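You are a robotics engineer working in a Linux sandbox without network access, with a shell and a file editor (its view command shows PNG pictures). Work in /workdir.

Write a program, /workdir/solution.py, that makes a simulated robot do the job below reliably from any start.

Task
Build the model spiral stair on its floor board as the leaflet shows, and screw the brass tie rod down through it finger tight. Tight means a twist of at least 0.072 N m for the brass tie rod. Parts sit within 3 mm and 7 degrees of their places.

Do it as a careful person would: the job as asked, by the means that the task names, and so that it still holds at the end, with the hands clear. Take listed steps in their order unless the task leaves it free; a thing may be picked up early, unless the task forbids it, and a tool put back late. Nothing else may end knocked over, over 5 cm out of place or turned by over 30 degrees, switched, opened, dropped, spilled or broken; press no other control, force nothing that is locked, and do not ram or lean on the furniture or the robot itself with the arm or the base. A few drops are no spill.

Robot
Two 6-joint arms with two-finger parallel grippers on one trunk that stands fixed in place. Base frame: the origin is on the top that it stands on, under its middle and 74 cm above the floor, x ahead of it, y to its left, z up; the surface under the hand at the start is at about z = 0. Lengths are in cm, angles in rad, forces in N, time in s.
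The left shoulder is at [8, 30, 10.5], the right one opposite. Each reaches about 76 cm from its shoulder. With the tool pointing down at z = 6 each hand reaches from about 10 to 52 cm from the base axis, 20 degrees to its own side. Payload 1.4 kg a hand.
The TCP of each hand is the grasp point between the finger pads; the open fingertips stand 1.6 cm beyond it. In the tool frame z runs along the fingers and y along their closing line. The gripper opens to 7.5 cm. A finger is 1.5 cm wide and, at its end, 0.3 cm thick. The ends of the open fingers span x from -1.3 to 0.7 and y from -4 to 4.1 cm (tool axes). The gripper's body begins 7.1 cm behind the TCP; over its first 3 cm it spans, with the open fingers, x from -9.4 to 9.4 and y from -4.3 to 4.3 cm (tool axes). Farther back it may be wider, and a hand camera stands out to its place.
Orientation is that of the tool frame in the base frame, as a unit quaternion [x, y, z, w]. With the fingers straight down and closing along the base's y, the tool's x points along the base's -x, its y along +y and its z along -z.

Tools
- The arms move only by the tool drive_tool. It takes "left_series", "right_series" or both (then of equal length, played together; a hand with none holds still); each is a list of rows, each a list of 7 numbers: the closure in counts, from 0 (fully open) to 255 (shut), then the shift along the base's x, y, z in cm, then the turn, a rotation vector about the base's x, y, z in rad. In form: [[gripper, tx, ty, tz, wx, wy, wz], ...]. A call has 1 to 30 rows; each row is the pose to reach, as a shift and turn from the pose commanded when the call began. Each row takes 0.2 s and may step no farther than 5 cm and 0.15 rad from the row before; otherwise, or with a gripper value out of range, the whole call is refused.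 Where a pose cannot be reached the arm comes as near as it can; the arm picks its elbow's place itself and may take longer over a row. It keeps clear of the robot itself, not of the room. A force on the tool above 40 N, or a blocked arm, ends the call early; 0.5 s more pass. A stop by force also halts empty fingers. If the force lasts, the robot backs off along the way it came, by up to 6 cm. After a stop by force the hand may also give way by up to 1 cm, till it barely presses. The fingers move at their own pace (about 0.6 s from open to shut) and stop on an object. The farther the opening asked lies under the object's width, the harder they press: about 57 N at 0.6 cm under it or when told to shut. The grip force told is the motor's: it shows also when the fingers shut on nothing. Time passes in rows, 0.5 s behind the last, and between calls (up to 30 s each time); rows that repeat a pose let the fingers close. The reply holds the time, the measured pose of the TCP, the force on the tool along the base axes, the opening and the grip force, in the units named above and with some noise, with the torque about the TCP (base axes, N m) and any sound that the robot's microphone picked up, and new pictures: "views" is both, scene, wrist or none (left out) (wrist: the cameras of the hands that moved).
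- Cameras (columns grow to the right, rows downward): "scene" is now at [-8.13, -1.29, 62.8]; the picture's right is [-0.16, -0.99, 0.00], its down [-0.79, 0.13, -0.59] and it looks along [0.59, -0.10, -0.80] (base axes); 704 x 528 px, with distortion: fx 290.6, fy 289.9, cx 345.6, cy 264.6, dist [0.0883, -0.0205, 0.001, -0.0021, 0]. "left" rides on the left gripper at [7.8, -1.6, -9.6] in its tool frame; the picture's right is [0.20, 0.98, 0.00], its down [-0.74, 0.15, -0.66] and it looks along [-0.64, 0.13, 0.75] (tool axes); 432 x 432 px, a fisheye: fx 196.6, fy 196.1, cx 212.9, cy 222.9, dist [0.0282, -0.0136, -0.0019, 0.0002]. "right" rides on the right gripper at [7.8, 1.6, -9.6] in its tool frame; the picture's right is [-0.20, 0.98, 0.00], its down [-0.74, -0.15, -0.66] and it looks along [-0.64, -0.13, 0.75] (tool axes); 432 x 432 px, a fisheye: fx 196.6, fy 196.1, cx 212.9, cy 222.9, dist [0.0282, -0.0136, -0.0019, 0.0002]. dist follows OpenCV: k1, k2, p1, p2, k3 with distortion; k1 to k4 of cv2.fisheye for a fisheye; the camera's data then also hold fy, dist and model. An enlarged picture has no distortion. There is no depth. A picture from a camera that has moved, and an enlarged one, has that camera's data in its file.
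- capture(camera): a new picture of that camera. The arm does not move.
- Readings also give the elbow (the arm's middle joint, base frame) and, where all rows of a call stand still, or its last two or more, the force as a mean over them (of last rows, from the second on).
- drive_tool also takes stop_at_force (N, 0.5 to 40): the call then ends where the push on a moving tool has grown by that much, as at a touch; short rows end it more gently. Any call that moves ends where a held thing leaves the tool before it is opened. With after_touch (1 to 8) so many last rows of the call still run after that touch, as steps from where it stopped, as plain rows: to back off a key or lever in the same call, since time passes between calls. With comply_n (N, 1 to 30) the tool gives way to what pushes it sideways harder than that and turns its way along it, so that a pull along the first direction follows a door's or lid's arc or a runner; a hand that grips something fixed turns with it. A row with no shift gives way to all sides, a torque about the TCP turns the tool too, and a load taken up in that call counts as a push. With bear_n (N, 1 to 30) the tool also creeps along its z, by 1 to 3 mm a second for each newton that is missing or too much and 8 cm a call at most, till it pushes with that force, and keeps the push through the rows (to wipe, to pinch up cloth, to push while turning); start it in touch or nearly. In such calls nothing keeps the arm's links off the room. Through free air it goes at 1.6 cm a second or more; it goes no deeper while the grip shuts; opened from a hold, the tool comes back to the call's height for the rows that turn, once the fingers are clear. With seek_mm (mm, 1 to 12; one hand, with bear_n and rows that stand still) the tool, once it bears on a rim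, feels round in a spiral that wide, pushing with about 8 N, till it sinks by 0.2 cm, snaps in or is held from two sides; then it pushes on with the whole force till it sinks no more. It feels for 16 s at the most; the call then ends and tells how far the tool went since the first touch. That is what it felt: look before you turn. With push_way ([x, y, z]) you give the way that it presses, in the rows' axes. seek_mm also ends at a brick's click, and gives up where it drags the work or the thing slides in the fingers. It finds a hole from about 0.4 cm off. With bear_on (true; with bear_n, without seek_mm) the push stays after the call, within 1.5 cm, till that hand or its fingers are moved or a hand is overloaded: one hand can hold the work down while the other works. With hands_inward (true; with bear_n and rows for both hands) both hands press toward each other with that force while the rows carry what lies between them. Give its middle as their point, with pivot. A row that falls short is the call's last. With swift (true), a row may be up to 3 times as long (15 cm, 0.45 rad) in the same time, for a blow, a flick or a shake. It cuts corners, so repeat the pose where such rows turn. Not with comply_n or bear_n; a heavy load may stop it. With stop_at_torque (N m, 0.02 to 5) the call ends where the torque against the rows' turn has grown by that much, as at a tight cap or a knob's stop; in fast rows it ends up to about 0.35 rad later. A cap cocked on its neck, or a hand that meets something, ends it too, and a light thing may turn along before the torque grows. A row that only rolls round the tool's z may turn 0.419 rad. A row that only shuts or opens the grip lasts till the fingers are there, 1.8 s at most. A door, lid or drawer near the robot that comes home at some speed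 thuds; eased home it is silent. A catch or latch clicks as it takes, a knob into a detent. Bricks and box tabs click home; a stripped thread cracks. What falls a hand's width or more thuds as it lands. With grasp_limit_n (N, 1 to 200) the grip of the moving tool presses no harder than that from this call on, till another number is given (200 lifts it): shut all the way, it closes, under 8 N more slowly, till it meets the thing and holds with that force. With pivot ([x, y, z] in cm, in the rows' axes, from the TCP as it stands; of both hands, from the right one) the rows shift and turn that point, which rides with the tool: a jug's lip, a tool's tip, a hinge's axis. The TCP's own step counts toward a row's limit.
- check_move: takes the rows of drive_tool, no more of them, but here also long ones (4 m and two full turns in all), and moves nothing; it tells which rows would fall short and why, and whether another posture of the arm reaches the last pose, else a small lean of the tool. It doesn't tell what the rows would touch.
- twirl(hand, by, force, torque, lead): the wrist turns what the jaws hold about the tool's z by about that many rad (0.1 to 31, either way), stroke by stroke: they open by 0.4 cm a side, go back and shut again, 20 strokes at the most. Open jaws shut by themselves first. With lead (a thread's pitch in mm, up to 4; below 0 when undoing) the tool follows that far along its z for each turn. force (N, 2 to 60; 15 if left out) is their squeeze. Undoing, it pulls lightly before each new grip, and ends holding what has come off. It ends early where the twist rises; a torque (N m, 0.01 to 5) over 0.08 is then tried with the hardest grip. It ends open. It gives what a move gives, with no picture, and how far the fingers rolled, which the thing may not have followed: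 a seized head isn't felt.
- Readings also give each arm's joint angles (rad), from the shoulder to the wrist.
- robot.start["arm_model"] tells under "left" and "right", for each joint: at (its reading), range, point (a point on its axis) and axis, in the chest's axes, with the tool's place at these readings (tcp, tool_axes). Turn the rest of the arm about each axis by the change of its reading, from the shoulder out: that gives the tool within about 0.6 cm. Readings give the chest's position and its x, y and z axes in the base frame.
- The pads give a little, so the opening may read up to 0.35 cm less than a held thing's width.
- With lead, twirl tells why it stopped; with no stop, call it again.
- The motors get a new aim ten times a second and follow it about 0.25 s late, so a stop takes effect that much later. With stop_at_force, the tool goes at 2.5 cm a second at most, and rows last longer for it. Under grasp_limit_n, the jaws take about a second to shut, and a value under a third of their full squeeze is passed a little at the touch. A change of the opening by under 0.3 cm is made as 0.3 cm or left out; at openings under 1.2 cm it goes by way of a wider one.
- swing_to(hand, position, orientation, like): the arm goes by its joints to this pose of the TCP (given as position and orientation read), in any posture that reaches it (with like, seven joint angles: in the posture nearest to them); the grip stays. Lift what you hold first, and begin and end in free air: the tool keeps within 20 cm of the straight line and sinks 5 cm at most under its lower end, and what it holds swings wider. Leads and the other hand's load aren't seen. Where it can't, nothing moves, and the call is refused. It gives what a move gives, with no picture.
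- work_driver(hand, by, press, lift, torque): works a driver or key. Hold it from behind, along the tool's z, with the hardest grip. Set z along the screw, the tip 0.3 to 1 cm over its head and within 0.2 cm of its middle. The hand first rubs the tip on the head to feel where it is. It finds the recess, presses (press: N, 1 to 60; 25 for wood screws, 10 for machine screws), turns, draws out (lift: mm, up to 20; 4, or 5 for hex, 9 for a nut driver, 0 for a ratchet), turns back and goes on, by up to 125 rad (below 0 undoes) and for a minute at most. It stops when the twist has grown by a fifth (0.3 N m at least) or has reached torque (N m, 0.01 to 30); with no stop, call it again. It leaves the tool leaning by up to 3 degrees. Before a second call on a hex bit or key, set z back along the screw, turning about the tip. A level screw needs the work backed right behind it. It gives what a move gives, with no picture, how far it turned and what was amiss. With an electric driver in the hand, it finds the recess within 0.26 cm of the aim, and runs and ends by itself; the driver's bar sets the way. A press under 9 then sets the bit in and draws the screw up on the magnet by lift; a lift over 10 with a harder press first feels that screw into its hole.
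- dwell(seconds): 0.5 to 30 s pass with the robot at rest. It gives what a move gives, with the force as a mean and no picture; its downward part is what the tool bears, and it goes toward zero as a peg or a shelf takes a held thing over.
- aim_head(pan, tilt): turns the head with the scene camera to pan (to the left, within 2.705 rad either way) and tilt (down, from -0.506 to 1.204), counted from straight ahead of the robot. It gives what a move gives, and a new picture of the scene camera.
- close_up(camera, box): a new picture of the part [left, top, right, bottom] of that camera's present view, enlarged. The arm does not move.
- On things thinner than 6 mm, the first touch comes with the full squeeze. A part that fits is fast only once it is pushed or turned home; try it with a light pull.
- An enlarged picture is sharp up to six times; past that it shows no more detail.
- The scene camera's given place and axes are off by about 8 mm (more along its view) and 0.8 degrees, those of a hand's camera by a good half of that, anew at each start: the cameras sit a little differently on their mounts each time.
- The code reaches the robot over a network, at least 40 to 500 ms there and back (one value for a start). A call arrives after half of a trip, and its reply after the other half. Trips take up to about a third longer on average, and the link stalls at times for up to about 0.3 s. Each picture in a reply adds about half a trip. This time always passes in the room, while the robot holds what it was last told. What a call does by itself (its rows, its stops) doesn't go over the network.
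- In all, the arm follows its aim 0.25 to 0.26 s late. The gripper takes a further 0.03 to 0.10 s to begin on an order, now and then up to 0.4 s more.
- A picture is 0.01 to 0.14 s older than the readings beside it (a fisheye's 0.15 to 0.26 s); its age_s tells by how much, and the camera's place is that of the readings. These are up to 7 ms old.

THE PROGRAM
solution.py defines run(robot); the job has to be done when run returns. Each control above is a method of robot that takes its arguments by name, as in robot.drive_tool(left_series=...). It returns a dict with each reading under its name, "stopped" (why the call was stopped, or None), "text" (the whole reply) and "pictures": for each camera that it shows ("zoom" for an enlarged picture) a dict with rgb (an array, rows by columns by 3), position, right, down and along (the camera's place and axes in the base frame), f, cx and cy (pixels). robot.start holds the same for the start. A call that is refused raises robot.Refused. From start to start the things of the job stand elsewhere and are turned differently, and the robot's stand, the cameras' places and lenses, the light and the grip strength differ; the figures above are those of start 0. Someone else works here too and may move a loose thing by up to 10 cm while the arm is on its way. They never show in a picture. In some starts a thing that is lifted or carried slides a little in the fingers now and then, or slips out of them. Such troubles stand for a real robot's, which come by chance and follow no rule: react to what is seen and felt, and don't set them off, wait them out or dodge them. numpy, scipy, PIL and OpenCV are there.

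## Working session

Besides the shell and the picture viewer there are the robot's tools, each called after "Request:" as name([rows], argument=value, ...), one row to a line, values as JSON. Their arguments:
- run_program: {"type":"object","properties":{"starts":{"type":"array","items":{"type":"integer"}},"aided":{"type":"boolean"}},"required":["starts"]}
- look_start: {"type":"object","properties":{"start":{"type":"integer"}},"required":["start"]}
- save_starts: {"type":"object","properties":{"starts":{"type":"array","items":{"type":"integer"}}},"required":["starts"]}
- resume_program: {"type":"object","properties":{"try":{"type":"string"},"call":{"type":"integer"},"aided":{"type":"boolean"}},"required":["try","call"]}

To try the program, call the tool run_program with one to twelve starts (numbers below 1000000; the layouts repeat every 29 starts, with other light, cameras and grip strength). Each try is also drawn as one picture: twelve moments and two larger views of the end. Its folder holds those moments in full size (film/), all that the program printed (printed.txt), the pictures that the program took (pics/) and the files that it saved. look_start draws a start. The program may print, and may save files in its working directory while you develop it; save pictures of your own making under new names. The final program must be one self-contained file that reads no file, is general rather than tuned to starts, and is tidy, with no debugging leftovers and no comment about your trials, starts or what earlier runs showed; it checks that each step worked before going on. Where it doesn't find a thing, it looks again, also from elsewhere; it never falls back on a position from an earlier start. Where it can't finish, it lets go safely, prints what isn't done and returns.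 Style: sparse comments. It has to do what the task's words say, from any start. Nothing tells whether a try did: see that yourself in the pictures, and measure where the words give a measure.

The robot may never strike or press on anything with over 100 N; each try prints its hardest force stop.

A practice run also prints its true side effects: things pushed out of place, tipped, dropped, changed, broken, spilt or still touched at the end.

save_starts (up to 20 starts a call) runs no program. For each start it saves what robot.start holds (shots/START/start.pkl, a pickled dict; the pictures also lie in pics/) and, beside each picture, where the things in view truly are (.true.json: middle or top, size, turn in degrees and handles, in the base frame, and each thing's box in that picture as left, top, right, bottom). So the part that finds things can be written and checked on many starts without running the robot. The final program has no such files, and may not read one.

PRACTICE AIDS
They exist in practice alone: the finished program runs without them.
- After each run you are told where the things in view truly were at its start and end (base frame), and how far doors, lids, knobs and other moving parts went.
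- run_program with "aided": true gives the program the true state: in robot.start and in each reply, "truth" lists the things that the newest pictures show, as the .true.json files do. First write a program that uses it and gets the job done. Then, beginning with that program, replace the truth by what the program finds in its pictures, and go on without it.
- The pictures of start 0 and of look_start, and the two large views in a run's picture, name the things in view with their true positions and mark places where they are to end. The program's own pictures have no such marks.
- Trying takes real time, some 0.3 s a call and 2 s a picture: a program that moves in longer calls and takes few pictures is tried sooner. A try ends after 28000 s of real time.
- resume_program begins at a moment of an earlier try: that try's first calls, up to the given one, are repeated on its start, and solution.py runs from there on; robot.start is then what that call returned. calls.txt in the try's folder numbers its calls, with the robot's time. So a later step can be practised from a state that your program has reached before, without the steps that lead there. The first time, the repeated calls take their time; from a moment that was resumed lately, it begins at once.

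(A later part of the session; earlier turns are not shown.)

```bash
cd /workdir && wc -l src/*.py && cat src/f_1world.py
```

```text
   110 src/a_geom.py
   262 src/b_vis.py
   118 src/c_models.py
   161 src/c_search.py
   343 src/d_arm.py
   168 src/e_plan.py
   314 src/f_1world.py
   152 src/f_2moves.py
   309 src/f_3stack.py
   261 src/f_4rod.py
   122 src/f_5screw.py
    85 src/f_6job.py
    71 src/x_exp10.py
    68 src/x_exp11.py
    34 src/x_exp12.py
    26 src/x_exp13.py
    25 src/x_exp14.py
    30 src/x_exp15.py
    20 src/x_exp16.py
    80 src/x_exp4.py
    21 src/x_exp5.py
    15 src/x_exp6.py
    40 src/x_exp7.py
    25 src/x_exp8.py
    27 src/x_exp9.py
     5 src/x_full.py
    91 src/z_dbg.py
  2983 total
# ---------------------------------------------------------------- what stands where

HUB_BOX = block([-1.3, 2.5], [-1.3, 1.3], [0, RISE + SPIGOT])


class Thing:
    def __init__(self, kind, T, quality=0.0):
        self.kind, self.T, self.quality = kind, T, quality
        self.failures = 0

    @property
    def body(self):
        return self.kind.solids, self.T

    @property
    def balls(self):
        return carried(self.T, self.kind.balls)

    def distance(self, other):
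        return np.linalg.norm(self.T[:2, 3] - other.T[:2, 3])


class Hold:
    """A thing in a hand, with its pose L in the tool's frame."""

    def __init__(self, arm, thing, L):
        self.arm, self.thing, self.kind, self.L = arm, thing, thing.kind, L
        self.gap, self.failures = arm.gap, 0

    @property
    def lost(self):
        return self.arm.gap < 0.85 * self.gap - 0.2


def detect(kinds, view, hiding, low, high, most=7, guesses=()):
    """Things of these kinds that the view shows between two corners of the table, the surest first."""
    maps, found = evidence(view, hiding), []
    for kind in kinds:
        for score, T in search(kind.pattern, view, maps, low, high, most=most) + [(0.55, T) for T in guesses]:
            if score > 0.4:
                T, share, agree = fit(kind.solids, T, [view], hiding, 1.0 if kind.name == BOARD.name else 0.5,
                                      sigma=(1, 1, 0.5, 0.03, 0.03, 0.2))
                DBG.say('   detect', kind.name, score, show(T), share, agree, level=2)  #D
                if share > 0.6 and agree > 30 and share + score > 1.25:
                    found.append(Thing(kind, T, share + score))
    found.sort(key=lambda f: -f.quality)
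    return [f for i, f in enumerate(found) if all(f.distance(g) > 2.2 for g in found[:i])]


def kind_at(level):
    return TREAD if level < TREADS else LANDING


def fit_rod(L, views, others, reach, **options):
    """Fits the rod from several places along its own axis, where its long edges give no hold."""
    fits = []
    for slide in np.linspace(-reach, reach, 1 + 2 * int(reach / 0.25)) if reach >= 0.25 else [0]:
        T = fit(ROD.solids, L @ pose(None, slide * UP), views, others, min(reach, 0.6), **options)[0]
        fits.append(fit(ROD.solids, T, views, others, 0.15, **options))
    return max(fits, key=lambda f: f[2])


class World:
    """The board, the stack on it (in the board's frame), the loose parts and the rod."""
    CELLS = np.array([[x, y, 0.5] for x in range(4, 54, 2) for y in range(-84, 86, 2)])

    def __init__(self, link):
        self.link = link
        self.arms = [Arm(link, side) for side in ('left', 'right')]
        self.board = self.rod = self.stand = self.leaflet = self.held = self.whole = None
        self.stack, self.parts, self.tight = [], [], False
        self.back = 44.0
        self.unseen = np.ones(len(self.CELLS))
        self.scene_fix = np.eye(4)

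    @property
    def area(self):
        """The corners of the table's part that is to be searched."""
        middle, half = (self.board.T[1, 3], 48) if self.board else (0, 56)
        return np.array([[0, middle - half], [54, middle + half]])

    def stacked(self, levels=None):
        """The parts on the board; with levels, as they will stand when there are so many."""
        poses = self.stack if levels is None else [seat(k) for k in range(levels)]
        return [Thing(kind_at(k), self.board.T @ T) for k, T in enumerate(poses)]

    def stair_model(self):
        return BOARD.solids + [s for k, T in enumerate(self.stack) for s in placed(kind_at(k).solids, T)]

    def stair(self, view):
        """The board with its stack as one thing to search this view for."""
        kind = copy.copy(BOARD)
        kind.solids = self.stair_model()
        if self.stack:
            kind.pattern = seen_pattern(kind.solids, apply(inv(self.board.T), view.eye))
        return kind

    def fixed(self, levels=None):
        return [t for t in (self.board, self.rod, self.stand) if t] + (self.stacked(levels) if self.board else [])

    def things(self, skip=None):
        return [t for t in self.fixed() + self.parts if t is not skip]

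    def missing(self, kind):
        return (TREADS if kind is TREAD else 1) - sum(t.kind is kind for t in self.things() + [self.held] if t)

    def load(self, arm):
        if self.held and self.held.arm is arm:
            return carried(self.held.L, self.held.kind.balls)
        return None

    def room(self, arm, things):
        """What this arm has to keep clear of, with the other one parked."""
        balls = [strung([0, 0, 3], [0, 0, 55], 3.3), np.c_[ring(3, 1.5, 10), np.full(10, 2)]]
        bases = np.array([a.chain.base for a in self.arms])
        for base in bases:
            balls.append(strung(base + UP, base + 10.8 * UP, 5.2))
            balls += [strung(base + [x, -8.3, z], base + [x, 8.3, z], r) for x, z, r in ((-2, 0, 1.9), (2, 0, 1.9), (0, 2.7, 2.9))]
        other = self.arms[arm is self.arms[0]]
        T, joints = other.chain.links(other.parked)
        line = np.vstack([joints, apply(T, [[-4.4, 0, -7], [0, 0, -1]])])
        balls += [strung(a, b, 6.0) for a, b in zip(line, line[1:])] + [strung(*apply(T, [[0, 0, -12], [8, 0, -10]]), 3)]
        self.back = max([self.back] + [max(t.balls[:, 0].max() + 0.8, t.T[0, 3] + 5) for t in self.things()])
        obstacles = np.vstack([t.balls for t in things + [self.leaflet] if t] + [np.zeros((0, 4))])
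        return Room(obstacles, np.vstack(balls), 18.6 if self.missing(ROD) else 6.5, self.back, bases)

    def arm_bodies(self):
        bodies = []
        for arm in self.arms:
            T, joints = arm.links(arm.joints)
            line = np.vstack([arm.chain.base, joints, apply(T, [[-4.4, 0, -9]])])
            bodies += [([Solid(tube(a, b, 4.2), HAND) for a, b in zip(line, line[1:])], np.eye(4)), (arm.body()[0], T)]
        if self.held:
            bodies.append((self.held.kind.solids, self.held.arm.tool @ self.held.L))
        return bodies

    def scene(self, points=None):
        """A picture of the scene camera; with points, an enlarged one that takes them in."""
        box = None
        if points is not None:
            uv, size = self.whole.project(points), np.array([self.whole.w, self.whole.h])
            half = size * np.clip((np.ptp(uv, axis=0) / size).max(), 1 / 6, 1) / 2
            middle = np.clip((uv.min(0) + uv.max(0)) / 2, half, size - half)
            box = np.r_[middle - half, middle + half]
        return self.link.picture('scene', box).moved(self.scene_fix)

    def pick_out(self, kind, hiding):
        """One large thing anywhere on the table, from the scene camera."""
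        for score, guess in search(kind.pattern, self.whole, evidence(self.whole, hiding), *self.area, cell=0.4, most=3):
            close = self.scene(apply(guess, block([-11, 11], [-11, 11], [0, 14])))
            for found in detect([kind], close, hiding, guess[:2, 3] - 3, guess[:2, 3] + 3, 1):
                DBG.say(kind.name, show(found.T), found.quality)  #D
                DBG.draw('find', [close], [(kind.solids, found.T)])  #D
                return found.T
        return None

    def find_board(self):
        self.whole = self.scene()
        T = self.pick_out(self.stair(self.whole), self.arm_bodies())
        if T is None and self.stack:
            T = self.pick_out(BOARD, self.arm_bodies())
        if T is not None:
            self.board = Thing(BOARD, upright(T))
            level = self.board.T @ inv(T)
            self.scene_fix, self.whole = level @ self.scene_fix, self.whole.moved(level)
        return T is not None

    def board_in_place(self):
        view = self.scene(apply(self.board.T, block([-10, 10], [-10, 10], [0, 8])))
        T, share, agree = fit(self.stair_model(), self.board.T, [view], self.arm_bodies(), 0.5)
        DBG.say('board in place', between(self.board.T, T) * U, share, agree)  #D
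        return share > 0.5 and agree > 60 and np.linalg.norm(between(self.board.T, T) * [1, 1, 0, 0, 0, 15]) < 0.8

    def find_stack(self):
        """Looks which part is the topmost: the one that was to come next, the last one or the one before."""
        hiding, known = self.arm_bodies(), self.stack
        for level in range(min(len(known), TREADS), max(len(known) - 3, -1), -1):
            self.stack = known[:level]
            solids, place = kind_at(level).solids, self.board.T @ (known + [seat(level)])[level]
            view = self.scene(apply(place, block([-7, 7], [-7, 7], [-2, 6])))
            others = hiding + [(self.stair_model(), self.board.T)]
            T, share, agree = fit(solids, place, [view], others, 0.4, sigma=(1, 1, 1e-3, 0.003, 0.003, 0.1))
            miss = between(self.board.T @ seat(level), T)
            DBG.say('stack level', level, miss * U, share, agree)  #D
            DBG.draw('level', [view], [(solids, T)], others)  #D
            if share > 0.5 and agree > 60 and np.linalg.norm(miss[:3]) < 0.35 and np.abs(miss[3:]).max() < 0.12:
                self.stack = [seat(k) @ pose(rz(miss[5] * (k + 1) / (level + 1))) for k in range(level + 1)]
                return True
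        self.stack = known if len(known) > 1 else []
        return not self.stack

    def watch(self, guess, reach=0.5, box=HUB_BOX):
        """The scene camera's picture of the column's top and the landing's pose in it; None if it isn't seen."""
        view, hiding = self.scene(apply(guess, box)), self.arm_bodies()
        below = inv(self.stack[-1])
        model = LANDING.solids + [s for T in self.stack[-3:-1] for s in placed(TREAD.solids, below @ T)]
        T = fit(model, guess, [view], hiding, reach, sigma=(1, 1, 0.01, 0.05, 0.05, 0.05))[0]
        T, share, agree = fit(model, T, [view], hiding, 0.15, sigma=(1, 1, 0.01, 0.05, 0.05, 0.05))
        DBG.say('   watch', show(T), share, agree)  #D
        DBG.draw('watch', [view], [(model, T)], hiding)  #D
        return (view, T) if share > 0.6 and agree > 150 else None

    def rod_in_column(self, lowest, highest):
        """The height of the rod's tip, if it stands in the column between these."""
        seen = self.watch(self.board.T @ self.stack[-1], 0.8, block([-2, 2], [-2, 2], [-2, highest + 3]))
        if seen is None:
            return None
        view, B = seen[0], seen[1] @ inv(self.stack[-1])
        hiding = self.arm_bodies() + [(self.stair_model(), B)]
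        T, share, agree = fit_rod(B @ pose(None, (lowest + highest) / 2 * UP), [view], hiding, (highest - lowest) / 2,
                                  sigma=(0.05, 0.05, 1, 1e-3, 1e-3, 1e-3))
        DBG.say('rod in column', show(inv(B) @ T), share, agree)  #D
        DBG.draw('column', [view], [(ROD.solids, T)], hiding)  #D
        return (inv(B) @ T)[2, 3] if share > 0.5 and agree > 20 else None

    def find_rod(self):
        known, self.rod = self.threaded and self.rod.T[2, 3], None
        hiding = self.arm_bodies() + [(self.stair_model(), self.board.T)]
        if len(self.stack) > TREADS:
            height = self.rod_in_column(ROD_REST - 0.5, ROD_REST + 1) or known
            if height:
                self.rod = Thing(ROD, pose(None, self.board.T[:3, 3] + height * UP))
                return
        T = self.pick_out(RACK, hiding)
        if T is not None:
            self.put_rack(T)

    def put_rack(self, T):
        self.rod, self.stand = Thing(ROD, pose(None, [T[0, 3], T[1, 3], ROD_FOOT])), Thing(STAND, upright(T))

    @property
    def threaded(self):
        return self.rod is not None and self.rod.distance(self.board) < 2 and len(self.stack) > TREADS

    def find_leaflet(self):
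        maps = evidence(self.whole, self.arm_bodies() + [self.board.body])
        score, T = search(LEAFLET.pattern, self.whole, maps, self.board.T[:2, 3] + [9, -36], (66, self.board.T[1, 3] + 36), cell=0.5, turns=180, most=1)[0]
        DBG.say('leaflet', score, show(T))  #D
        if score > 0.5 and abs(heading(T)) < 0.6:
            self.leaflet, self.back = Thing(LEAFLET, T), max(self.back, T[0, 3] - 0.5)

    def find_parts(self):
        """Finds the loose parts in enlarged pictures of the scene camera."""
        hiding = self.arm_bodies() + [t.body for t in self.fixed()]
        kinds = [TREAD, LANDING] if len(self.stack) < TREADS else [LANDING]
        found = []
        xs, ys = np.linspace(*self.area[:, 0], 3), np.linspace(*self.area[:, 1], 4)
        for (x0, x1), (y0, y1) in itertools.product(zip(xs, xs[1:]), zip(ys, ys[1:])):
            view = self.scene(block([x0 - 3, x1 + 3], [y0 - 3, y1 + 3], [0, 7]))
            found += detect(kinds, view, hiding, (x0 - 1, y0 - 1), (x1 + 1, y1 + 1))
        for f in sorted(found, key=lambda f: -f.quality):
            if all(f.distance(p) > 2.2 for p in self.parts) and self.missing(f.kind) > 0:
                self.parts.append(Thing(f.kind, upright(f.T), f.quality))

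    def find_things(self):
        """Finds the rod and the loose parts anew, and weighs where those that aren't found may be."""
        before = np.array([t.T[:3, 3] for t in self.things()])
        self.find_rod()
        self.parts = []
        if len(self.stack) <= TREADS:
            self.find_parts()
        self.unseen = np.exp(-np.square(np.linalg.norm(self.CELLS - self.board.T[:3, 3], axis=1) / 32))
        self.unseen *= np.abs(apply(inv(self.board.T), self.CELLS)).max(1) > 9.5
        self.unseen *= 1 + 4 * (cdist(self.CELLS[:, :2], before[:, :2]).min(1) < 3)
        self.unseen *= 1 - 0.97 * self.shown(self.whole, self.arm_bodies() + [t.body for t in self.fixed()], self.CELLS)

    @staticmethod
    def shown(view, hiding, cells):
        """How well, from 0 to 1, the view would show a part at each of these places."""
        points = (cells[:, None] + np.vstack([np.zeros(3), ring(2.5, 0, 5)])).reshape(-1, 3)
        rays = points - view.eye
        free = view.inside(view.project(points), 6) & (rays @ view.T[:3, 2] > 0)
        free[free] = cast(hiding, view.eye, unit(rays[free]))[0] > np.linalg.norm(rays[free], axis=1) - 0.3
        sharp = np.clip((40 - np.linalg.norm(cells - view.eye, axis=1)) / 12, 0, 1) if view.fisheye else 1
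        return free.reshape(len(cells), -1).mean(1) ** 3 * sharp

    def glance(self, arm, centre, span=14, target=None):
        """Looks at the table with a hand camera; corrects the arm by the parts known, and the parts by the picture."""
        local = arm.look()
        tool = arm.tool
        hiding = [(arm.body()[0], tool)] + [t.body for t in self.fixed()]
        found = detect([TREAD, LANDING], local.moved(tool), hiding, centre - span, centre + span)
        pairs = [(p, f, p.T[:2, 3] - f.T[:2, 3]) for f in found for p in self.parts
                 if f.kind is p.kind and abs(wrap(heading(f.T) - heading(p.T))) < 0.17 and f.distance(p) < 3.2]
        if pairs:
            p, f, _ = max(pairs, key=lambda a: sum(np.linalg.norm(a[2] - b[2]) < 1.2 for b in pairs)
                          + 0.5 * (a[0] is target) - 0.01 * np.linalg.norm(a[1].T[:3, 3] - tool[:3, 3]))
            DBG.say('glance innovation', between(f.T, p.T) * U, len(found), len(pairs))  #D
            arm.anchor(inv(tool) @ f.T, p.T)
        view, seen = local.moved(arm.tool), []
        for f in found:
            T = arm.tool @ inv(tool) @ f.T
            T[:3, 3] = view.eye + (T[:3, 3] - view.eye) * view.eye[2] / (view.eye[2] - T[2, 3])
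            f.T = upright(T)
            same = [p for p in self.parts if p not in seen and p.distance(f) < 2.5]
            if not same and self.missing(f.kind) <= 0:
                same = [p for p in self.parts if p not in seen and p.kind is f.kind and p.distance(f) < 14
                        and all(p.distance(g) > 2.5 for g in found)]
            if same:
                part = min(same, key=f.distance)
                sure = f.quality > 1.5 and (part.distance(f) > 3 or np.linalg.norm(f.T[:3, 3] - view.eye) < 24)
                if (sure or part is target) and (part.kind is f.kind or f.quality > part.quality):
                    if part.distance(f) > 0.8:  #D
                        DBG.say('part moved', show(part.T), show(f.T))  #D
                    part.kind, part.T = f.kind, f.T
                    seen.append(part)
            elif self.missing(f.kind) > 0 and f.quality > 1.4:
                DBG.say('new part', f.kind.name, show(f.T), f.quality)  #D
                self.parts.append(f)
                seen.append(f)
        DBG.draw('glance', [view], [p.body for p in seen], [(arm.body()[0], arm.tool)])  #D
        near = np.abs(self.CELLS[:, :2] - centre).max(1) < span
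        self.unseen[near] *= 1 - 0.9 * self.shown(view, hiding, self.CELLS[near])
        return seen
```

```bash
cd /workdir && cat src/f_2moves.py src/f_6job.py
```

```text
# ---------------------------------------------------------------- getting about and looking round

class Mover:
    def __init__(self, robot):
        self.link = Link(robot)
        self.world = World(self.link)
        self.arms = self.world.arms
        self.rng = np.random.default_rng(0)

    def wake(self):
        """Calibrates the hand cameras and takes the arms up and out of the scene camera's way."""
        for arm in self.arms:
            arm.calibrate()
            x, y, z = arm.tool[:3, 3]
            corners = [arm.solve(pose(tool_axes(0, tilt), [x, y, height])) for tilt, height in ((0.2, z + 6), (0.5, 25))]
            arm.follow(arm.path([arm.joints] + corners + [arm.parked], 3.5))
        self.link.call('aim_head', pan=0, tilt=1.0)

    def go(self, arm, goals):
        """Takes a free way to the first of these postures, if the robot would also go on to the others."""
        world, route = self.world, None
        if arm.chain.spare(goals).min() > 0:
            route = world.room(arm, world.things()).route(arm, goals[0], arm.gap, world.load(arm))
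        if route is None:
            arm.barred.append(np.nan_to_num(goals[-1]))
            raise Barred('there is no free way')
        DBG.say('route', arm.side, len(route), arm.links(route)[0][:, :3, 3].round(0).tolist())  #D
        arm.check(np.vstack([route, goals[1:]]), len(goals) > 1)
        arm.travel(route)

    def park(self, arm):
        if np.abs(arm.joints - arm.parked).max() > 0.1:
            self.go(arm, arm.parked[None])

    def move(self, arm, *goals):
        for other in self.arms:
            if other is not arm:
                self.park(other)
        self.go(arm, arm.solve(np.array(goals)))

    def back_off(self, arm, margin=2.0):
        """Draws a hand out from among things, upwards or, if empty, also backwards."""
        room, load = self.world.room(arm, self.world.things()), self.world.load(arm)
        for _ in range(4):
            goals = [raised(arm.tool, 3)] + [arm.tool @ pose(None, -3 * UP)] * (load is None)
            goals = [T for T in goals if arm.chain.spare(arm.solve(T)) > 0.01]
            clear = room.clearance(arm, arm.solve(np.array([arm.tool] + goals)), arm.gap, load)
            if clear[0] > margin or not goals:
                return
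            arm.line(goals[clear[1:].argmax()], 1.5)

    def draw_back(self, arm):
        """Takes the open fingers off the knob, backwards or, if the joints won't have that, upwards."""
        goals = arm.tool @ pose(None, -4 * UP), raised(arm.tool, 3)
        arm.line(max(goals, key=lambda T: min(arm.chain.spare(arm.solve(T)), 0.01)), 0.8)

    def vantages(self, arm, cells, hiding):
        """Safe poses of the tool, each with how much of the cells its camera would show."""
        room, n = self.world.room(arm, self.world.things()), 900
        out = self.rng.uniform(-1.6, 1.6, n)
        T = np.tile(np.eye(4), (n, 1, 1))
        T[:, :3, :3] = tool_axes(out + self.rng.uniform(-0.9, 0.9, n), self.rng.uniform(0.05, 0.55, n))
        T[:, :3, 3] = arm.chain.base + np.c_[np.c_[np.cos(out), np.sin(out)] * self.rng.uniform(18, 48, (n, 1)),
                                             self.rng.uniform(room.floor + 5, 27, n)]
        T = T[(arm.chain.spare(arm.solve(T)) > 0.12) & (cdist(T[:, :3, 3], cells).min(1) < 36)]
        if len(T):
            T = T[room.clearance(arm, arm.solve(T), OPEN) >= 3.5]
        return [(self.world.shown(arm.camera.moved(t), hiding + [(arm.body()[0], t)], cells), t, arm) for t in T]

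    def explore(self):
        """Looks with the hands where the scene camera can't, while anything is missing."""
        world = self.world
        for _ in range(8):
            if all(world.missing(kind) <= 0 for kind in (TREAD, LANDING, ROD)):
                return
            weight = world.unseen * (cdist(world.CELLS, np.vstack([t.balls for t in world.things()])[:, :3]).min(1) > 1.5)
            cells = world.CELLS[self.rng.choice(len(weight), 50, p=weight ** 2 / np.square(weight).sum())]
            views = [v for arm in self.arms for v in self.vantages(arm, cells, [t.body for t in world.fixed()])]
            shown, T, arm = max(views, key=lambda v: v[0].sum())
            centre = (shown + 1e-6) @ cells / (shown + 1e-6).sum()
            DBG.say('explore', arm.side, shown.sum(), centre, T[:3, 3])  #D
            with contextlib.suppress(Barred):
                self.acquaint(arm)
                self.move(arm, T)
                world.glance(arm, centre[:2], 20)
                if world.missing(ROD):
                    self.spot_rack(arm, centre)

    def spot_rack(self, arm, centre):
        view = arm.look()
        with contextlib.suppress(Halted):
            rack = self.seek(arm, view, [arm.body()], RACK, pose(None, centre * [1, 1, 0]), 22)
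            self.world.put_rack(arm.tool @ rack)
            DBG.say('spotted rack', show(self.world.stand.T), show(arm.tool @ rack))  #D
            DBG.draw('rack', [view], [(RACK.solids, rack)], [arm.body()])  #D

    def acquaint(self, arm):
        """Has an arm look at the board once, to bring its camera and the scene camera into agreement."""
        world = self.world
        if not arm.acquainted:
            cells = apply(world.board.T, np.vstack([ring(5.5, FLOOR_Z, 4, np.pi / 4), [[0, 0, PEDESTAL_Z]]]))
            views = self.vantages(arm, cells, [t.body for t in (world.rod, world.stand) if t])
            self.move(arm, max(views, key=lambda v: v[0].sum() - 0.03 * np.linalg.norm(v[1][:3, 3] - cells[-1]))[1])
            self.seek_stair(arm, arm.look(), [arm.body()])

    def seek(self, arm, view, hiding, kind, known, span=14):
        """Searches a hand camera's picture for a large thing near its place; gives its pose in the tool's frame."""
        for tool in arm.doubtful_tool():
            found = detect([kind], view.moved(tool), [(s, tool @ T) for s, T in hiding], known[:2, 3] - span, known[:2, 3] + span, 3, [known])
            if found:
                return fit(kind.solids, inv(tool) @ found[0].T, [view], hiding, 0.4)[0]
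        raise Halted(f'the {kind.name} is not to be seen')

    def seek_stair(self, arm, view, hiding):
        world = self.world
        B = self.seek(arm, view, hiding, world.stair(view.moved(arm.tool)), world.board.T)
        DBG.say('seek stair', between(arm.tool @ B, world.board.T) * U)  #D
        DBG.draw('stair', [view], [(world.stair_model(), B)], hiding)  #D
        if np.linalg.norm(between(arm.levelled(B), world.board.T) * [1, 1, 0, 0, 0, 15]) > 1.5 and not world.board_in_place():
            raise Halted('the board has been moved')
        arm.anchor(B, world.board.T)
        arm.acquainted = True

    def fit_stair(self, arm, views, others, reach):
        """The board's pose in the tool's frame, and the share of the stair's edges that agree with it."""
        stair, B = self.world.stair_model(), inv(arm.tool) @ self.world.board.T
        if reach > 0.3:
            B, share, _ = fit(stair, B, views[:1], others, reach)
            if share < 0.55:
                self.seek_stair(arm, views[0], others)
                B = inv(arm.tool) @ self.world.board.T
        return fit(stair, B, views, others, 0.25)[:2]

    def survey(self):
        """Finds everything anew, with the arms out of the way."""
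        world = self.world
        for arm in self.arms:
            self.park(arm)
        if not (world.find_board() and world.find_stack()):
            self.look_elsewhere('the stair is not to be seen as it should stand')
        if world.leaflet is None:
            world.find_leaflet()
        if not world.held:
            world.find_things()
            DBG.say('parts', [(p.kind.name[0], *show(p.T)[[0, 1, 3]].round().tolist()) for p in world.parts])  #D
            self.explore()
            if world.rod is None:
                self.look_elsewhere('the tie rod is not to be seen')

    def look_elsewhere(self, trouble):
        self.link.call('aim_head', pan=self.rng.uniform(-0.4, 0.4), tilt=self.rng.uniform(0.85, 1.15))
        raise Halted(trouble)
# ---------------------------------------------------------------- the whole job

class Builder(Screwer):
    SETBACKS = 16

    def __init__(self, robot):
        super().__init__(robot)
        self.troubles = (Halted, robot.Refused, ValueError)

    def advance(self):
        world, hold = self.world, self.world.held
        if hold is None:
            if len(world.stack) <= TREADS:
                self.step()
            elif not world.threaded:
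                self.take_rod()
            else:
                self.screw()
        elif hold.kind is ROD:
            self.insert_rod()
        elif hold.kind is kind_at(len(world.stack)) and hold.failures < 2 and not by_rail(inv(hold.L)):
            if hold.failures:
                self.in_hand()
            self.place()
        else:
            self.set_down(hold.thing.T)

    def recover(self):
        """Opens empty fingers and draws both hands clear."""
        world = self.world
        if world.held:
            world.held.failures += 1
            if world.held.lost:
                world.held = None
        for arm in self.arms:
            if world.load(arm) is None and abs(arm.gap - OPEN) > 0.3:
                arm.grip(OPEN)
            self.back_off(arm)

    def proceed(self):
        for _ in range(250):
            try:
                self.advance()
            except Barred:
                DBG.say('BARRED', DBG.where())  #D
                if self.world.held:
                    self.world.held.failures += 1
            DBG.check(self)  #D
            if self.world.tight:
                return
        raise Halted('it goes on for too long')

    def work(self):
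        """Does the job, looking at everything anew after each setback; gives the trouble that ended it, if any."""
        trouble = None
        for _ in range(self.SETBACKS):
            try:
                if trouble:
                    self.recover()
                else:
                    self.wake()
                self.survey()
                self.proceed()
            except self.troubles as error:
                trouble = str(error)
                DBG.say('SETBACK', trouble, DBG.where())  #D
                DBG.setback(self, trouble)  #D
            if self.world.tight:
                return None
        return trouble

    def withdraw(self):
        for action in [self.recover] + [functools.partial(self.park, arm) for arm in self.arms]:
            with contextlib.suppress(*self.troubles):
                action()


def run(robot):
    builder = Builder(robot)
    trouble = builder.work()
    builder.withdraw()
    if trouble:
        world = builder.world
        print(f'Not done ({trouble}): {len(world.stack)} of {TREADS + 1} parts are stacked, and the tie rod is',
              'not tight.' if world.threaded else 'not in the column.')
```

```bash
cd /workdir && cat src/f_3stack.py
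```

```text
# ---------------------------------------------------------------- stacking

HOPELESS = 30.0


def approach(level):
    """A part's last poses over its seat, kept off the rail of the tread below."""
    return [pose(None, [0, 1.5, max(3.0, 9.5 - seat(level)[2, 3])]), pose(None, [0, 0.5, 1.9]), np.eye(4)]


class Stacker(Mover):
    def lifting(self, kind, T, things):
        """The effort of lifting a part from T, for each arm and grasp."""
        return np.array([lift_effort(arm, self.world.room(arm, things), T, GRASPS[kind].poses) for arm in self.arms])

    def seating(self, level):
        world, grasps = self.world, GRASPS[kind_at(level)]
        stages = [world.board.T @ seat(level) @ T for T in approach(level)[::-1]]
        costs = []
        for arm in self.arms:
            room = world.room(arm, world.fixed(level))
            local = apply(inv(stages[0]), room.balls[:, :3])
            room.balls = room.balls[(local[:, 2] + room.balls[:, 3] > 0) & (np.linalg.norm(local, axis=1) > 2)]
            costs.append(np.where(by_rail(grasps.poses), np.inf, grasps.cost + effort(arm, room, stages, grasps.poses)))
        return np.array(costs)

    def choose(self):
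        """The next move as arm, part, grasp and the place on the table to take it to (None: to its seat)."""
        world = self.world
        level, parts = len(world.stack), world.parts
        levels = range(level, TREADS + 1)
        seats = {k: self.seating(k) for k in levels}
        now = [self.lifting(p.kind, p.T, world.things(p)) + 3 * p.failures for p in parts]
        later = [{k: self.lifting(p.kind, p.T, world.fixed(k)) for k in (3, 6, 9) if k > level} for p in parts]
        cost = np.full((len(parts), len(levels)), 1e4)
        for (i, p), k in itertools.product(enumerate(parts), levels):
            if p.kind is kind_at(k):
                lift = now[i] if k == level else later[i][3 * math.ceil(k / 3)]
                cost[i, k - level] = min((lift + seats[k]).min(), HOPELESS * (1 + np.isinf(lift).all() * (1 + (k == level))))
        cost[:, 0] -= 200
        order = {level + k: i for i, k in zip(*linear_sum_assignment(cost))}
        DBG.say('plan', [(int(k), int(i), round(float(cost[i, k - level] + 200 * (k == level)), 1)) for k, i in sorted(order.items())])  #D
        for k, i in order.items():
            if cost[i, k - level] == 2 * HOPELESS and np.isfinite(now[i]).any():
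                move = self.restage(parts[i], now[i], seats[k])
                if move:
                    return move
        i = order.get(level)
        if i is None or parts[i].kind is not kind_at(level):
            raise Halted(f'no {kind_at(level).name} is to be seen')
        total = now[i] + seats[level]
        if total.min() < HOPELESS:
            a, g = np.unravel_index(total.argmin(), total.shape)
            return self.arms[a], parts[i], GRASPS[parts[i].kind].poses[g], None
        move = self.restage(parts[i], now[i], seats[level])
        if move is None:
            for arm in self.arms:
                arm.barred, arm.caution = [], arm.caution * 0.5
            raise Halted(f'the {parts[i].kind.name} is out of reach')
        return move

    def restage(self, part, lift, seating):
        """A move to a bare place on the table from which the part can be seated."""
        world, kind = self.world, part.kind
        for arm in self.arms:
            self.park(arm)
        view = world.scene()
        bare = (np.ptp(view.rgb, axis=2) < 28) & (view.rgb.mean(2) > 110)
        others = [t for t in world.parts if t is not part] + world.fixed(TREADS)
        taken = np.vstack([t.balls for t in others])[:, :2]
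        foot = kind.balls[kind.balls[:, 2] < 1, :3]
        foot = np.vstack([ring(2.5, 0, 8), 1.3 * foot, foot])
        best, spots, hiding = (np.inf, None), 0, world.arm_bodies()
        for x, y, turn in self.rng.uniform([10, world.area[0, 1] + 8, -np.pi], [world.back - 4, world.area[1, 1] - 8, np.pi], (3000, 3)):
            T = pose(rz(turn), [x, y, 0])
            points = apply(T, foot)
            own = cdist(points[:, :2], part.balls[:, :2]).min(1) < 1.5
            if cdist(points[:, :2], taken).min() < 2 or not (own | (view.sample(view.project(points), bare * 1.0) > 0.9)).all():
                continue
            if world.shown(view, hiding, T[None, :3, 3])[0] < 1:
                continue
            there = self.lifting(kind, T, others)
            first = lift + there + GRASPS[kind].cost
            cost = 0.5 * first.min() + min((there + seating).min(), 2 * HOPELESS + 0.2 * np.linalg.norm(T[:2, 3] - [26, 0]))
            if cost < best[0]:
                a, g = np.unravel_index(first.argmin(), first.shape)
                best = cost, (self.arms[a], part, GRASPS[kind].poses[g], T)
            spots += 1
            if spots > 150 and best[0] < HOPELESS or spots > 500:
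                break
        DBG.say('restage', kind.name, show(part.T), best[0], best[1] and show(best[1][3]), spots)  #D
        return best[1]

    def pick(self, arm, part, grasp):
        """Lifts a part, unless it is no longer as it was planned for."""
        world, kind, planned, height = self.world, part.kind, part.T, hover(grasp)
        self.acquaint(arm)
        self.move(arm, raised(part.T, height) @ grasp, part.T @ grasp)
        if part not in world.glance(arm, part.T[:2, 3], target=part):
            world.parts.remove(part)
            raise Halted(f'a {kind.name} is gone')
        if part.kind is not kind or np.linalg.norm(between(planned, part.T) * [1, 1, 1, 8, 8, 8]) > 2:
            return
        if np.isinf(lift_effort(arm, world.room(arm, world.things(part)), part.T, grasp[None])[0]):
            return
        arm.check(arm.solve(part.T[None] @ grasp), 0.7)
        arm.line(raised(part.T, 2.5) @ grasp)
        L = inv(arm.tool) @ part.T
        views = [arm.look(), arm.look(apply(L, HUB_BOX), 1.6)]
        others = [arm.body()] + [(t.kind.solids, inv(arm.tool) @ t.T) for t in world.things(part) if t.distance(part) < 22]
        L, share = self.track(kind, L, views, others, 0.6)
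        DBG.say('near', between(arm.tool @ L, part.T) * U, share)  #D
        DBG.draw('near', views, [(kind.solids, L)], others)  #D
        if share < 0.6 or np.linalg.norm(between(arm.tool @ L, part.T)[:3]) > 1.2:
            part.failures += 1
            arm.line(raised(arm.tool, height - 2.5))
            return
        arm.anchor(L, part.T)
        arm.line(raised(part.T, 0.2) @ grasp, 0.7)
        if np.abs(arm.settle(part.T @ grasp, near=(0.1, 0.1, 0.08), angle=0.03) * [1, 1, 1.5, 4, 4, 4]).max() > 0.35:
            arm.barred.append(arm.solve(part.T @ grasp))
            arm.line(raised(arm.tool, height))
            return
        L = inv(arm.tool) @ part.T
        arm.grip(0)
        DBG.say('gripped', arm.gap, arm.read('gripper_force'), between(grasp, inv(L)) * U)  #D
        if abs(arm.gap - (0.2 if by_rail(grasp) else 1.95)) > 0.45:
            part.failures += 1
            raise Halted('the grasp missed')
        world.parts.remove(part)
        L[1, 3] = inv(grasp)[1, 3]
        world.held = Hold(arm, part, L)
        arm.line(raised(arm.tool, height))
        self.in_hand()

    def track(self, kind, L, views, others, reach):
        """Fits a part near a pose in the tool's frame; if that fits badly, from poses slid along the fingers, too."""
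        best = L, 0.0
        for attempt in range(14):
            T = L
            if attempt:
                turn = rot([0, self.rng.normal() * 0.012 * attempt, 0])
                T = pose(turn, self.rng.normal(size=3) * [1, 0.2, 1] * 0.035 * attempt) @ L
            if attempt or reach > 0.3:
                T = fit(kind.solids, T, views[:1], others, max(reach, 0.6))[0]
            T, share, _ = fit(kind.solids, T, views, others, 0.2)
            if share > best[1] + 0.06:
                best = T, share
            if best[1] > 0.78 - 0.015 * attempt:
                break
        return best

    def in_hand(self):
        hold = self.world.held
        arm, kind, L = hold.arm, hold.kind, hold.L
        views = [arm.look(), arm.look(apply(L, HUB_BOX), 1.4)]
        T, share = self.track(kind, L, views, [arm.body()], 0.4)
        DBG.say('in hand', between(L, T) * U, share, arm.gap)  #D
        DBG.draw('held', views, [(kind.solids, T)], [arm.body()])  #D
        DBG.keep('held', views, L=T, gap=arm.gap)  #D
        if share < 0.55 or hold.lost:
            raise Halted(f'the {kind.name} is not in the fingers as it should be')
        hold.L = T
        return T

    def local_seat(self, B, views, others):
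        """The next seat, from the topmost part rather than from the board as a whole."""
        world, level = self.world, len(self.world.stack)
        if level == 0:
            foot = fit(BOARD.solids[-4:], B, views, others + [(BOARD.solids[:-4], B)], 0.15, sigma=[0.05] * 3 + [1e-4] * 3)[0]
            return foot @ seat(0)
        below = [(BOARD.solids, B)] + [(TREAD.solids, B @ T) for T in world.stack[:-1]]
        top = inv(B) @ fit(TREAD.solids, B @ world.stack[-1], views, others + below, 0.15, sigma=(0.1, 0.1, 0.1, 0.003, 0.003, 0.05))[0]
        twist = wrap(heading(top) - heading(seat(level - 1)))
        world.stack[-1] = seat(level - 1) @ pose(rz(twist))
        DBG.say('   top', show(inv(seat(level - 1)) @ top) * [10, 10, 10, 1, 1, 1])  #D
        return B @ pose(None, top[:3, 3] - seat(level - 1)[:3, 3]) @ seat(level) @ pose(rz(twist - np.clip(twist, -0.02, 0.02)))

    def sight(self, arm, kind, L, reach=0.25):
        """The held part and its seat, both in the tool's frame."""
        world, level = self.world, len(self.world.stack)
        stair = world.stair_model()
        B = inv(arm.tool) @ world.board.T
        below = apply(B @ seat(level), block([-1.2, 1.2], [-1.2, 1.2], [-1.3, 0]))
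        views = [arm.look(), arm.look(np.vstack([apply(L, HUB_BOX), below]))]
        L, held = self.track(kind, L, views, [arm.body(), (stair, B)], 0.25)
        others = [arm.body(), (kind.solids, L)]
        B, share = self.fit_stair(arm, views, others, reach)
        S = self.local_seat(B, views, others)
        DBG.say('sight: part in seat', show(inv(S) @ L) * [10, 10, 10, 1, 1, 1], held, share, 'innov', between(arm.tool @ B, world.board.T) * U, 'F', arm.read('contact_force'))  #D
        DBG.draw('sight', views, [(kind.solids, L), (stair, B)], [arm.body()])  #D
        DBG.keep('sight', views, L=L, B=B, gap=arm.gap, stack=list(world.stack))  #D
        if min(held, share) < 0.5:
            raise Halted(f'the {kind.name} or its seat is not to be seen')
        arm.anchor(B, world.board.T)
        if world.held:
            world.held.L = L
        return L, S

    def poise(self, L, target, aside):
        """Brings the held part to where lowering it leads onto the spigot, or that far aside of it."""
        arm, kind = self.world.held.arm, self.world.held.kind
        for _ in range(5):
            poised = nudge(raised(target, SPIGOT - 0.05), np.r_[aside, 0, 0, 0] - 0.35 * arm.dip(L)[1])
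            if np.linalg.norm(between(arm.tool @ L, poised)[:3]) > 0.6:
                arm.line(raised(poised, 0.1) @ inv(L), 1.2)
            arm.settle(poised, L, (0.05, 0.05, 0.13))
            L, S = self.sight(arm, kind, L)
            target = arm.tool @ S
            miss = between(target, arm.tool @ L)
            miss += arm.dip(L)[1] * (miss[2] - SPIGOT + 0.05) - np.r_[aside, 0, 0, 0]
            if np.linalg.norm(miss[:2]) < 0.08 and np.abs(miss[3:]).max() < 0.035:
                break
        return L, target, np.linalg.norm(miss[:2]) < 0.2 and np.abs(miss[3:]).max() < 0.06

    def descend(self, L, target):
        """Lowers the held part while it stays on its line, pressing harder where friction holds it up."""
        arm = self.world.held.arm
        miss, press = between(target, arm.tool @ L), 0.0
        for _ in range(6):
            arm.lower(L, min(miss[2], 0.6) + press)
            before, miss = miss, between(target, arm.tool @ L)
            if miss[2] < 0.1 or np.linalg.norm(miss[:2]) > 0.3:
                break
            if before[2] - miss[2] < 0.04:
                if press > 0.9 or miss[2] > SPIGOT:
                    break
                press += 0.5
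        if press:
            arm.send([arm.joints])

    def mate(self, L, target):
        """Works the held part down onto the spigot."""
        arm, kind = self.world.held.arm, self.world.held.kind
        # The camera judges depth less well than width, so further tries go along its line of sight.
        along = unit(arm.tool[:3, :3] @ (L[:3, 3] - arm.camera.eye) * [1, 1, 0])
        for shift in (0, -0.07, 0.07, 0, -0.14, 0.14):
            L, target, ready = self.poise(L, target, shift * along)
            if not ready:
                continue
            self.descend(L, target)
            L, S = self.sight(arm, kind, L)
            target, height = arm.tool @ S, (inv(S) @ L)[2, 3]
            if height < 0.22:
                return L
            arm.lower(L, height - SPIGOT - 0.3)
        raise Halted(f'the {kind.name} will not go onto its seat')

    def release(self, arm, kind, L):
        """Lets go of a part on its seat; gives its pose and the seat's, and whether it sits."""
        arm.grip(OPEN)
        self.world.held = None
        for _ in range(2):
            L, S = self.sight(arm, kind, L)
            miss = between(np.eye(4), inv(S) @ L)
            if miss[2] < 0.2 and np.linalg.norm(miss[:3]) < 0.45 and np.abs(miss[3:5]).max() < 0.05 and abs(miss[5]) < 0.1:
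                return L, S, True
            self.link.call('dwell', seconds=1.5)
        return L, S, False

    def place(self):
        world, level, hold = self.world, len(self.world.stack), self.world.held
        arm, kind, L = hold.arm, hold.kind, hold.L
        over, beside, _ = approach(level)
        self.move(arm, world.board.T @ seat(level) @ over @ inv(L))
        L, S = self.sight(arm, kind, L, 1.0)
        target = arm.tool @ S
        arm.line(target @ beside @ inv(L), 1.2)
        for _ in range(3):
            L, S, sits = self.release(arm, kind, self.mate(L, target))
            if sits:
                break
            target = arm.tool @ S
            arm.grip(0)
            if not 1.5 < arm.gap < 2.4:
                raise Halted(f'the {kind.name} does not sit')
            world.held = hold
            arm.lower(L, -SPIGOT - 0.2)
            L, S = self.sight(arm, kind, L)
        else:
            raise Halted(f'the {kind.name} does not sit')
        twist = wrap(heading(inv(seat(level)) @ inv(world.board.T) @ arm.tool @ L))
        world.stack.append(seat(level) @ pose(rz(twist)))
        DBG.say('SEATED', level, np.degrees(twist))  #D
        self.back_off(arm, 1.0)

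    def set_down(self, T):
        world = self.world
        arm, part, height = world.held.arm, world.held.thing, hover(inv(world.held.L))
        self.move(arm, raised(T, height) @ inv(world.held.L), T @ inv(world.held.L))
        with contextlib.suppress(Halted):
            self.in_hand()
        L = world.held.L
        arm.line(raised(T, 1.0) @ inv(L))
        arm.line(raised(T, -0.2) @ inv(L), 0.4)
        arm.grip(OPEN)
        world.held = None
        part.T = T
        world.parts.append(part)
        arm.line(raised(arm.tool, height))
        if part not in world.glance(arm, T[:2, 3], target=part):
            raise Halted(f'the {part.kind.name} does not stand where it was put')

    def step(self):
        arm, part, grasp, spot = self.choose()
        DBG.say('CHOSE', arm.side, part.kind.name, show(part.T), 'grasp yaw', np.degrees(math.atan2(-grasp[1, 0], -grasp[0, 0])), 'tilt', math.acos(-grasp[2, 2]), spot is not None and show(spot))  #D
        self.pick(arm, part, grasp)
        if self.world.held and spot is not None:
            self.set_down(spot)
```

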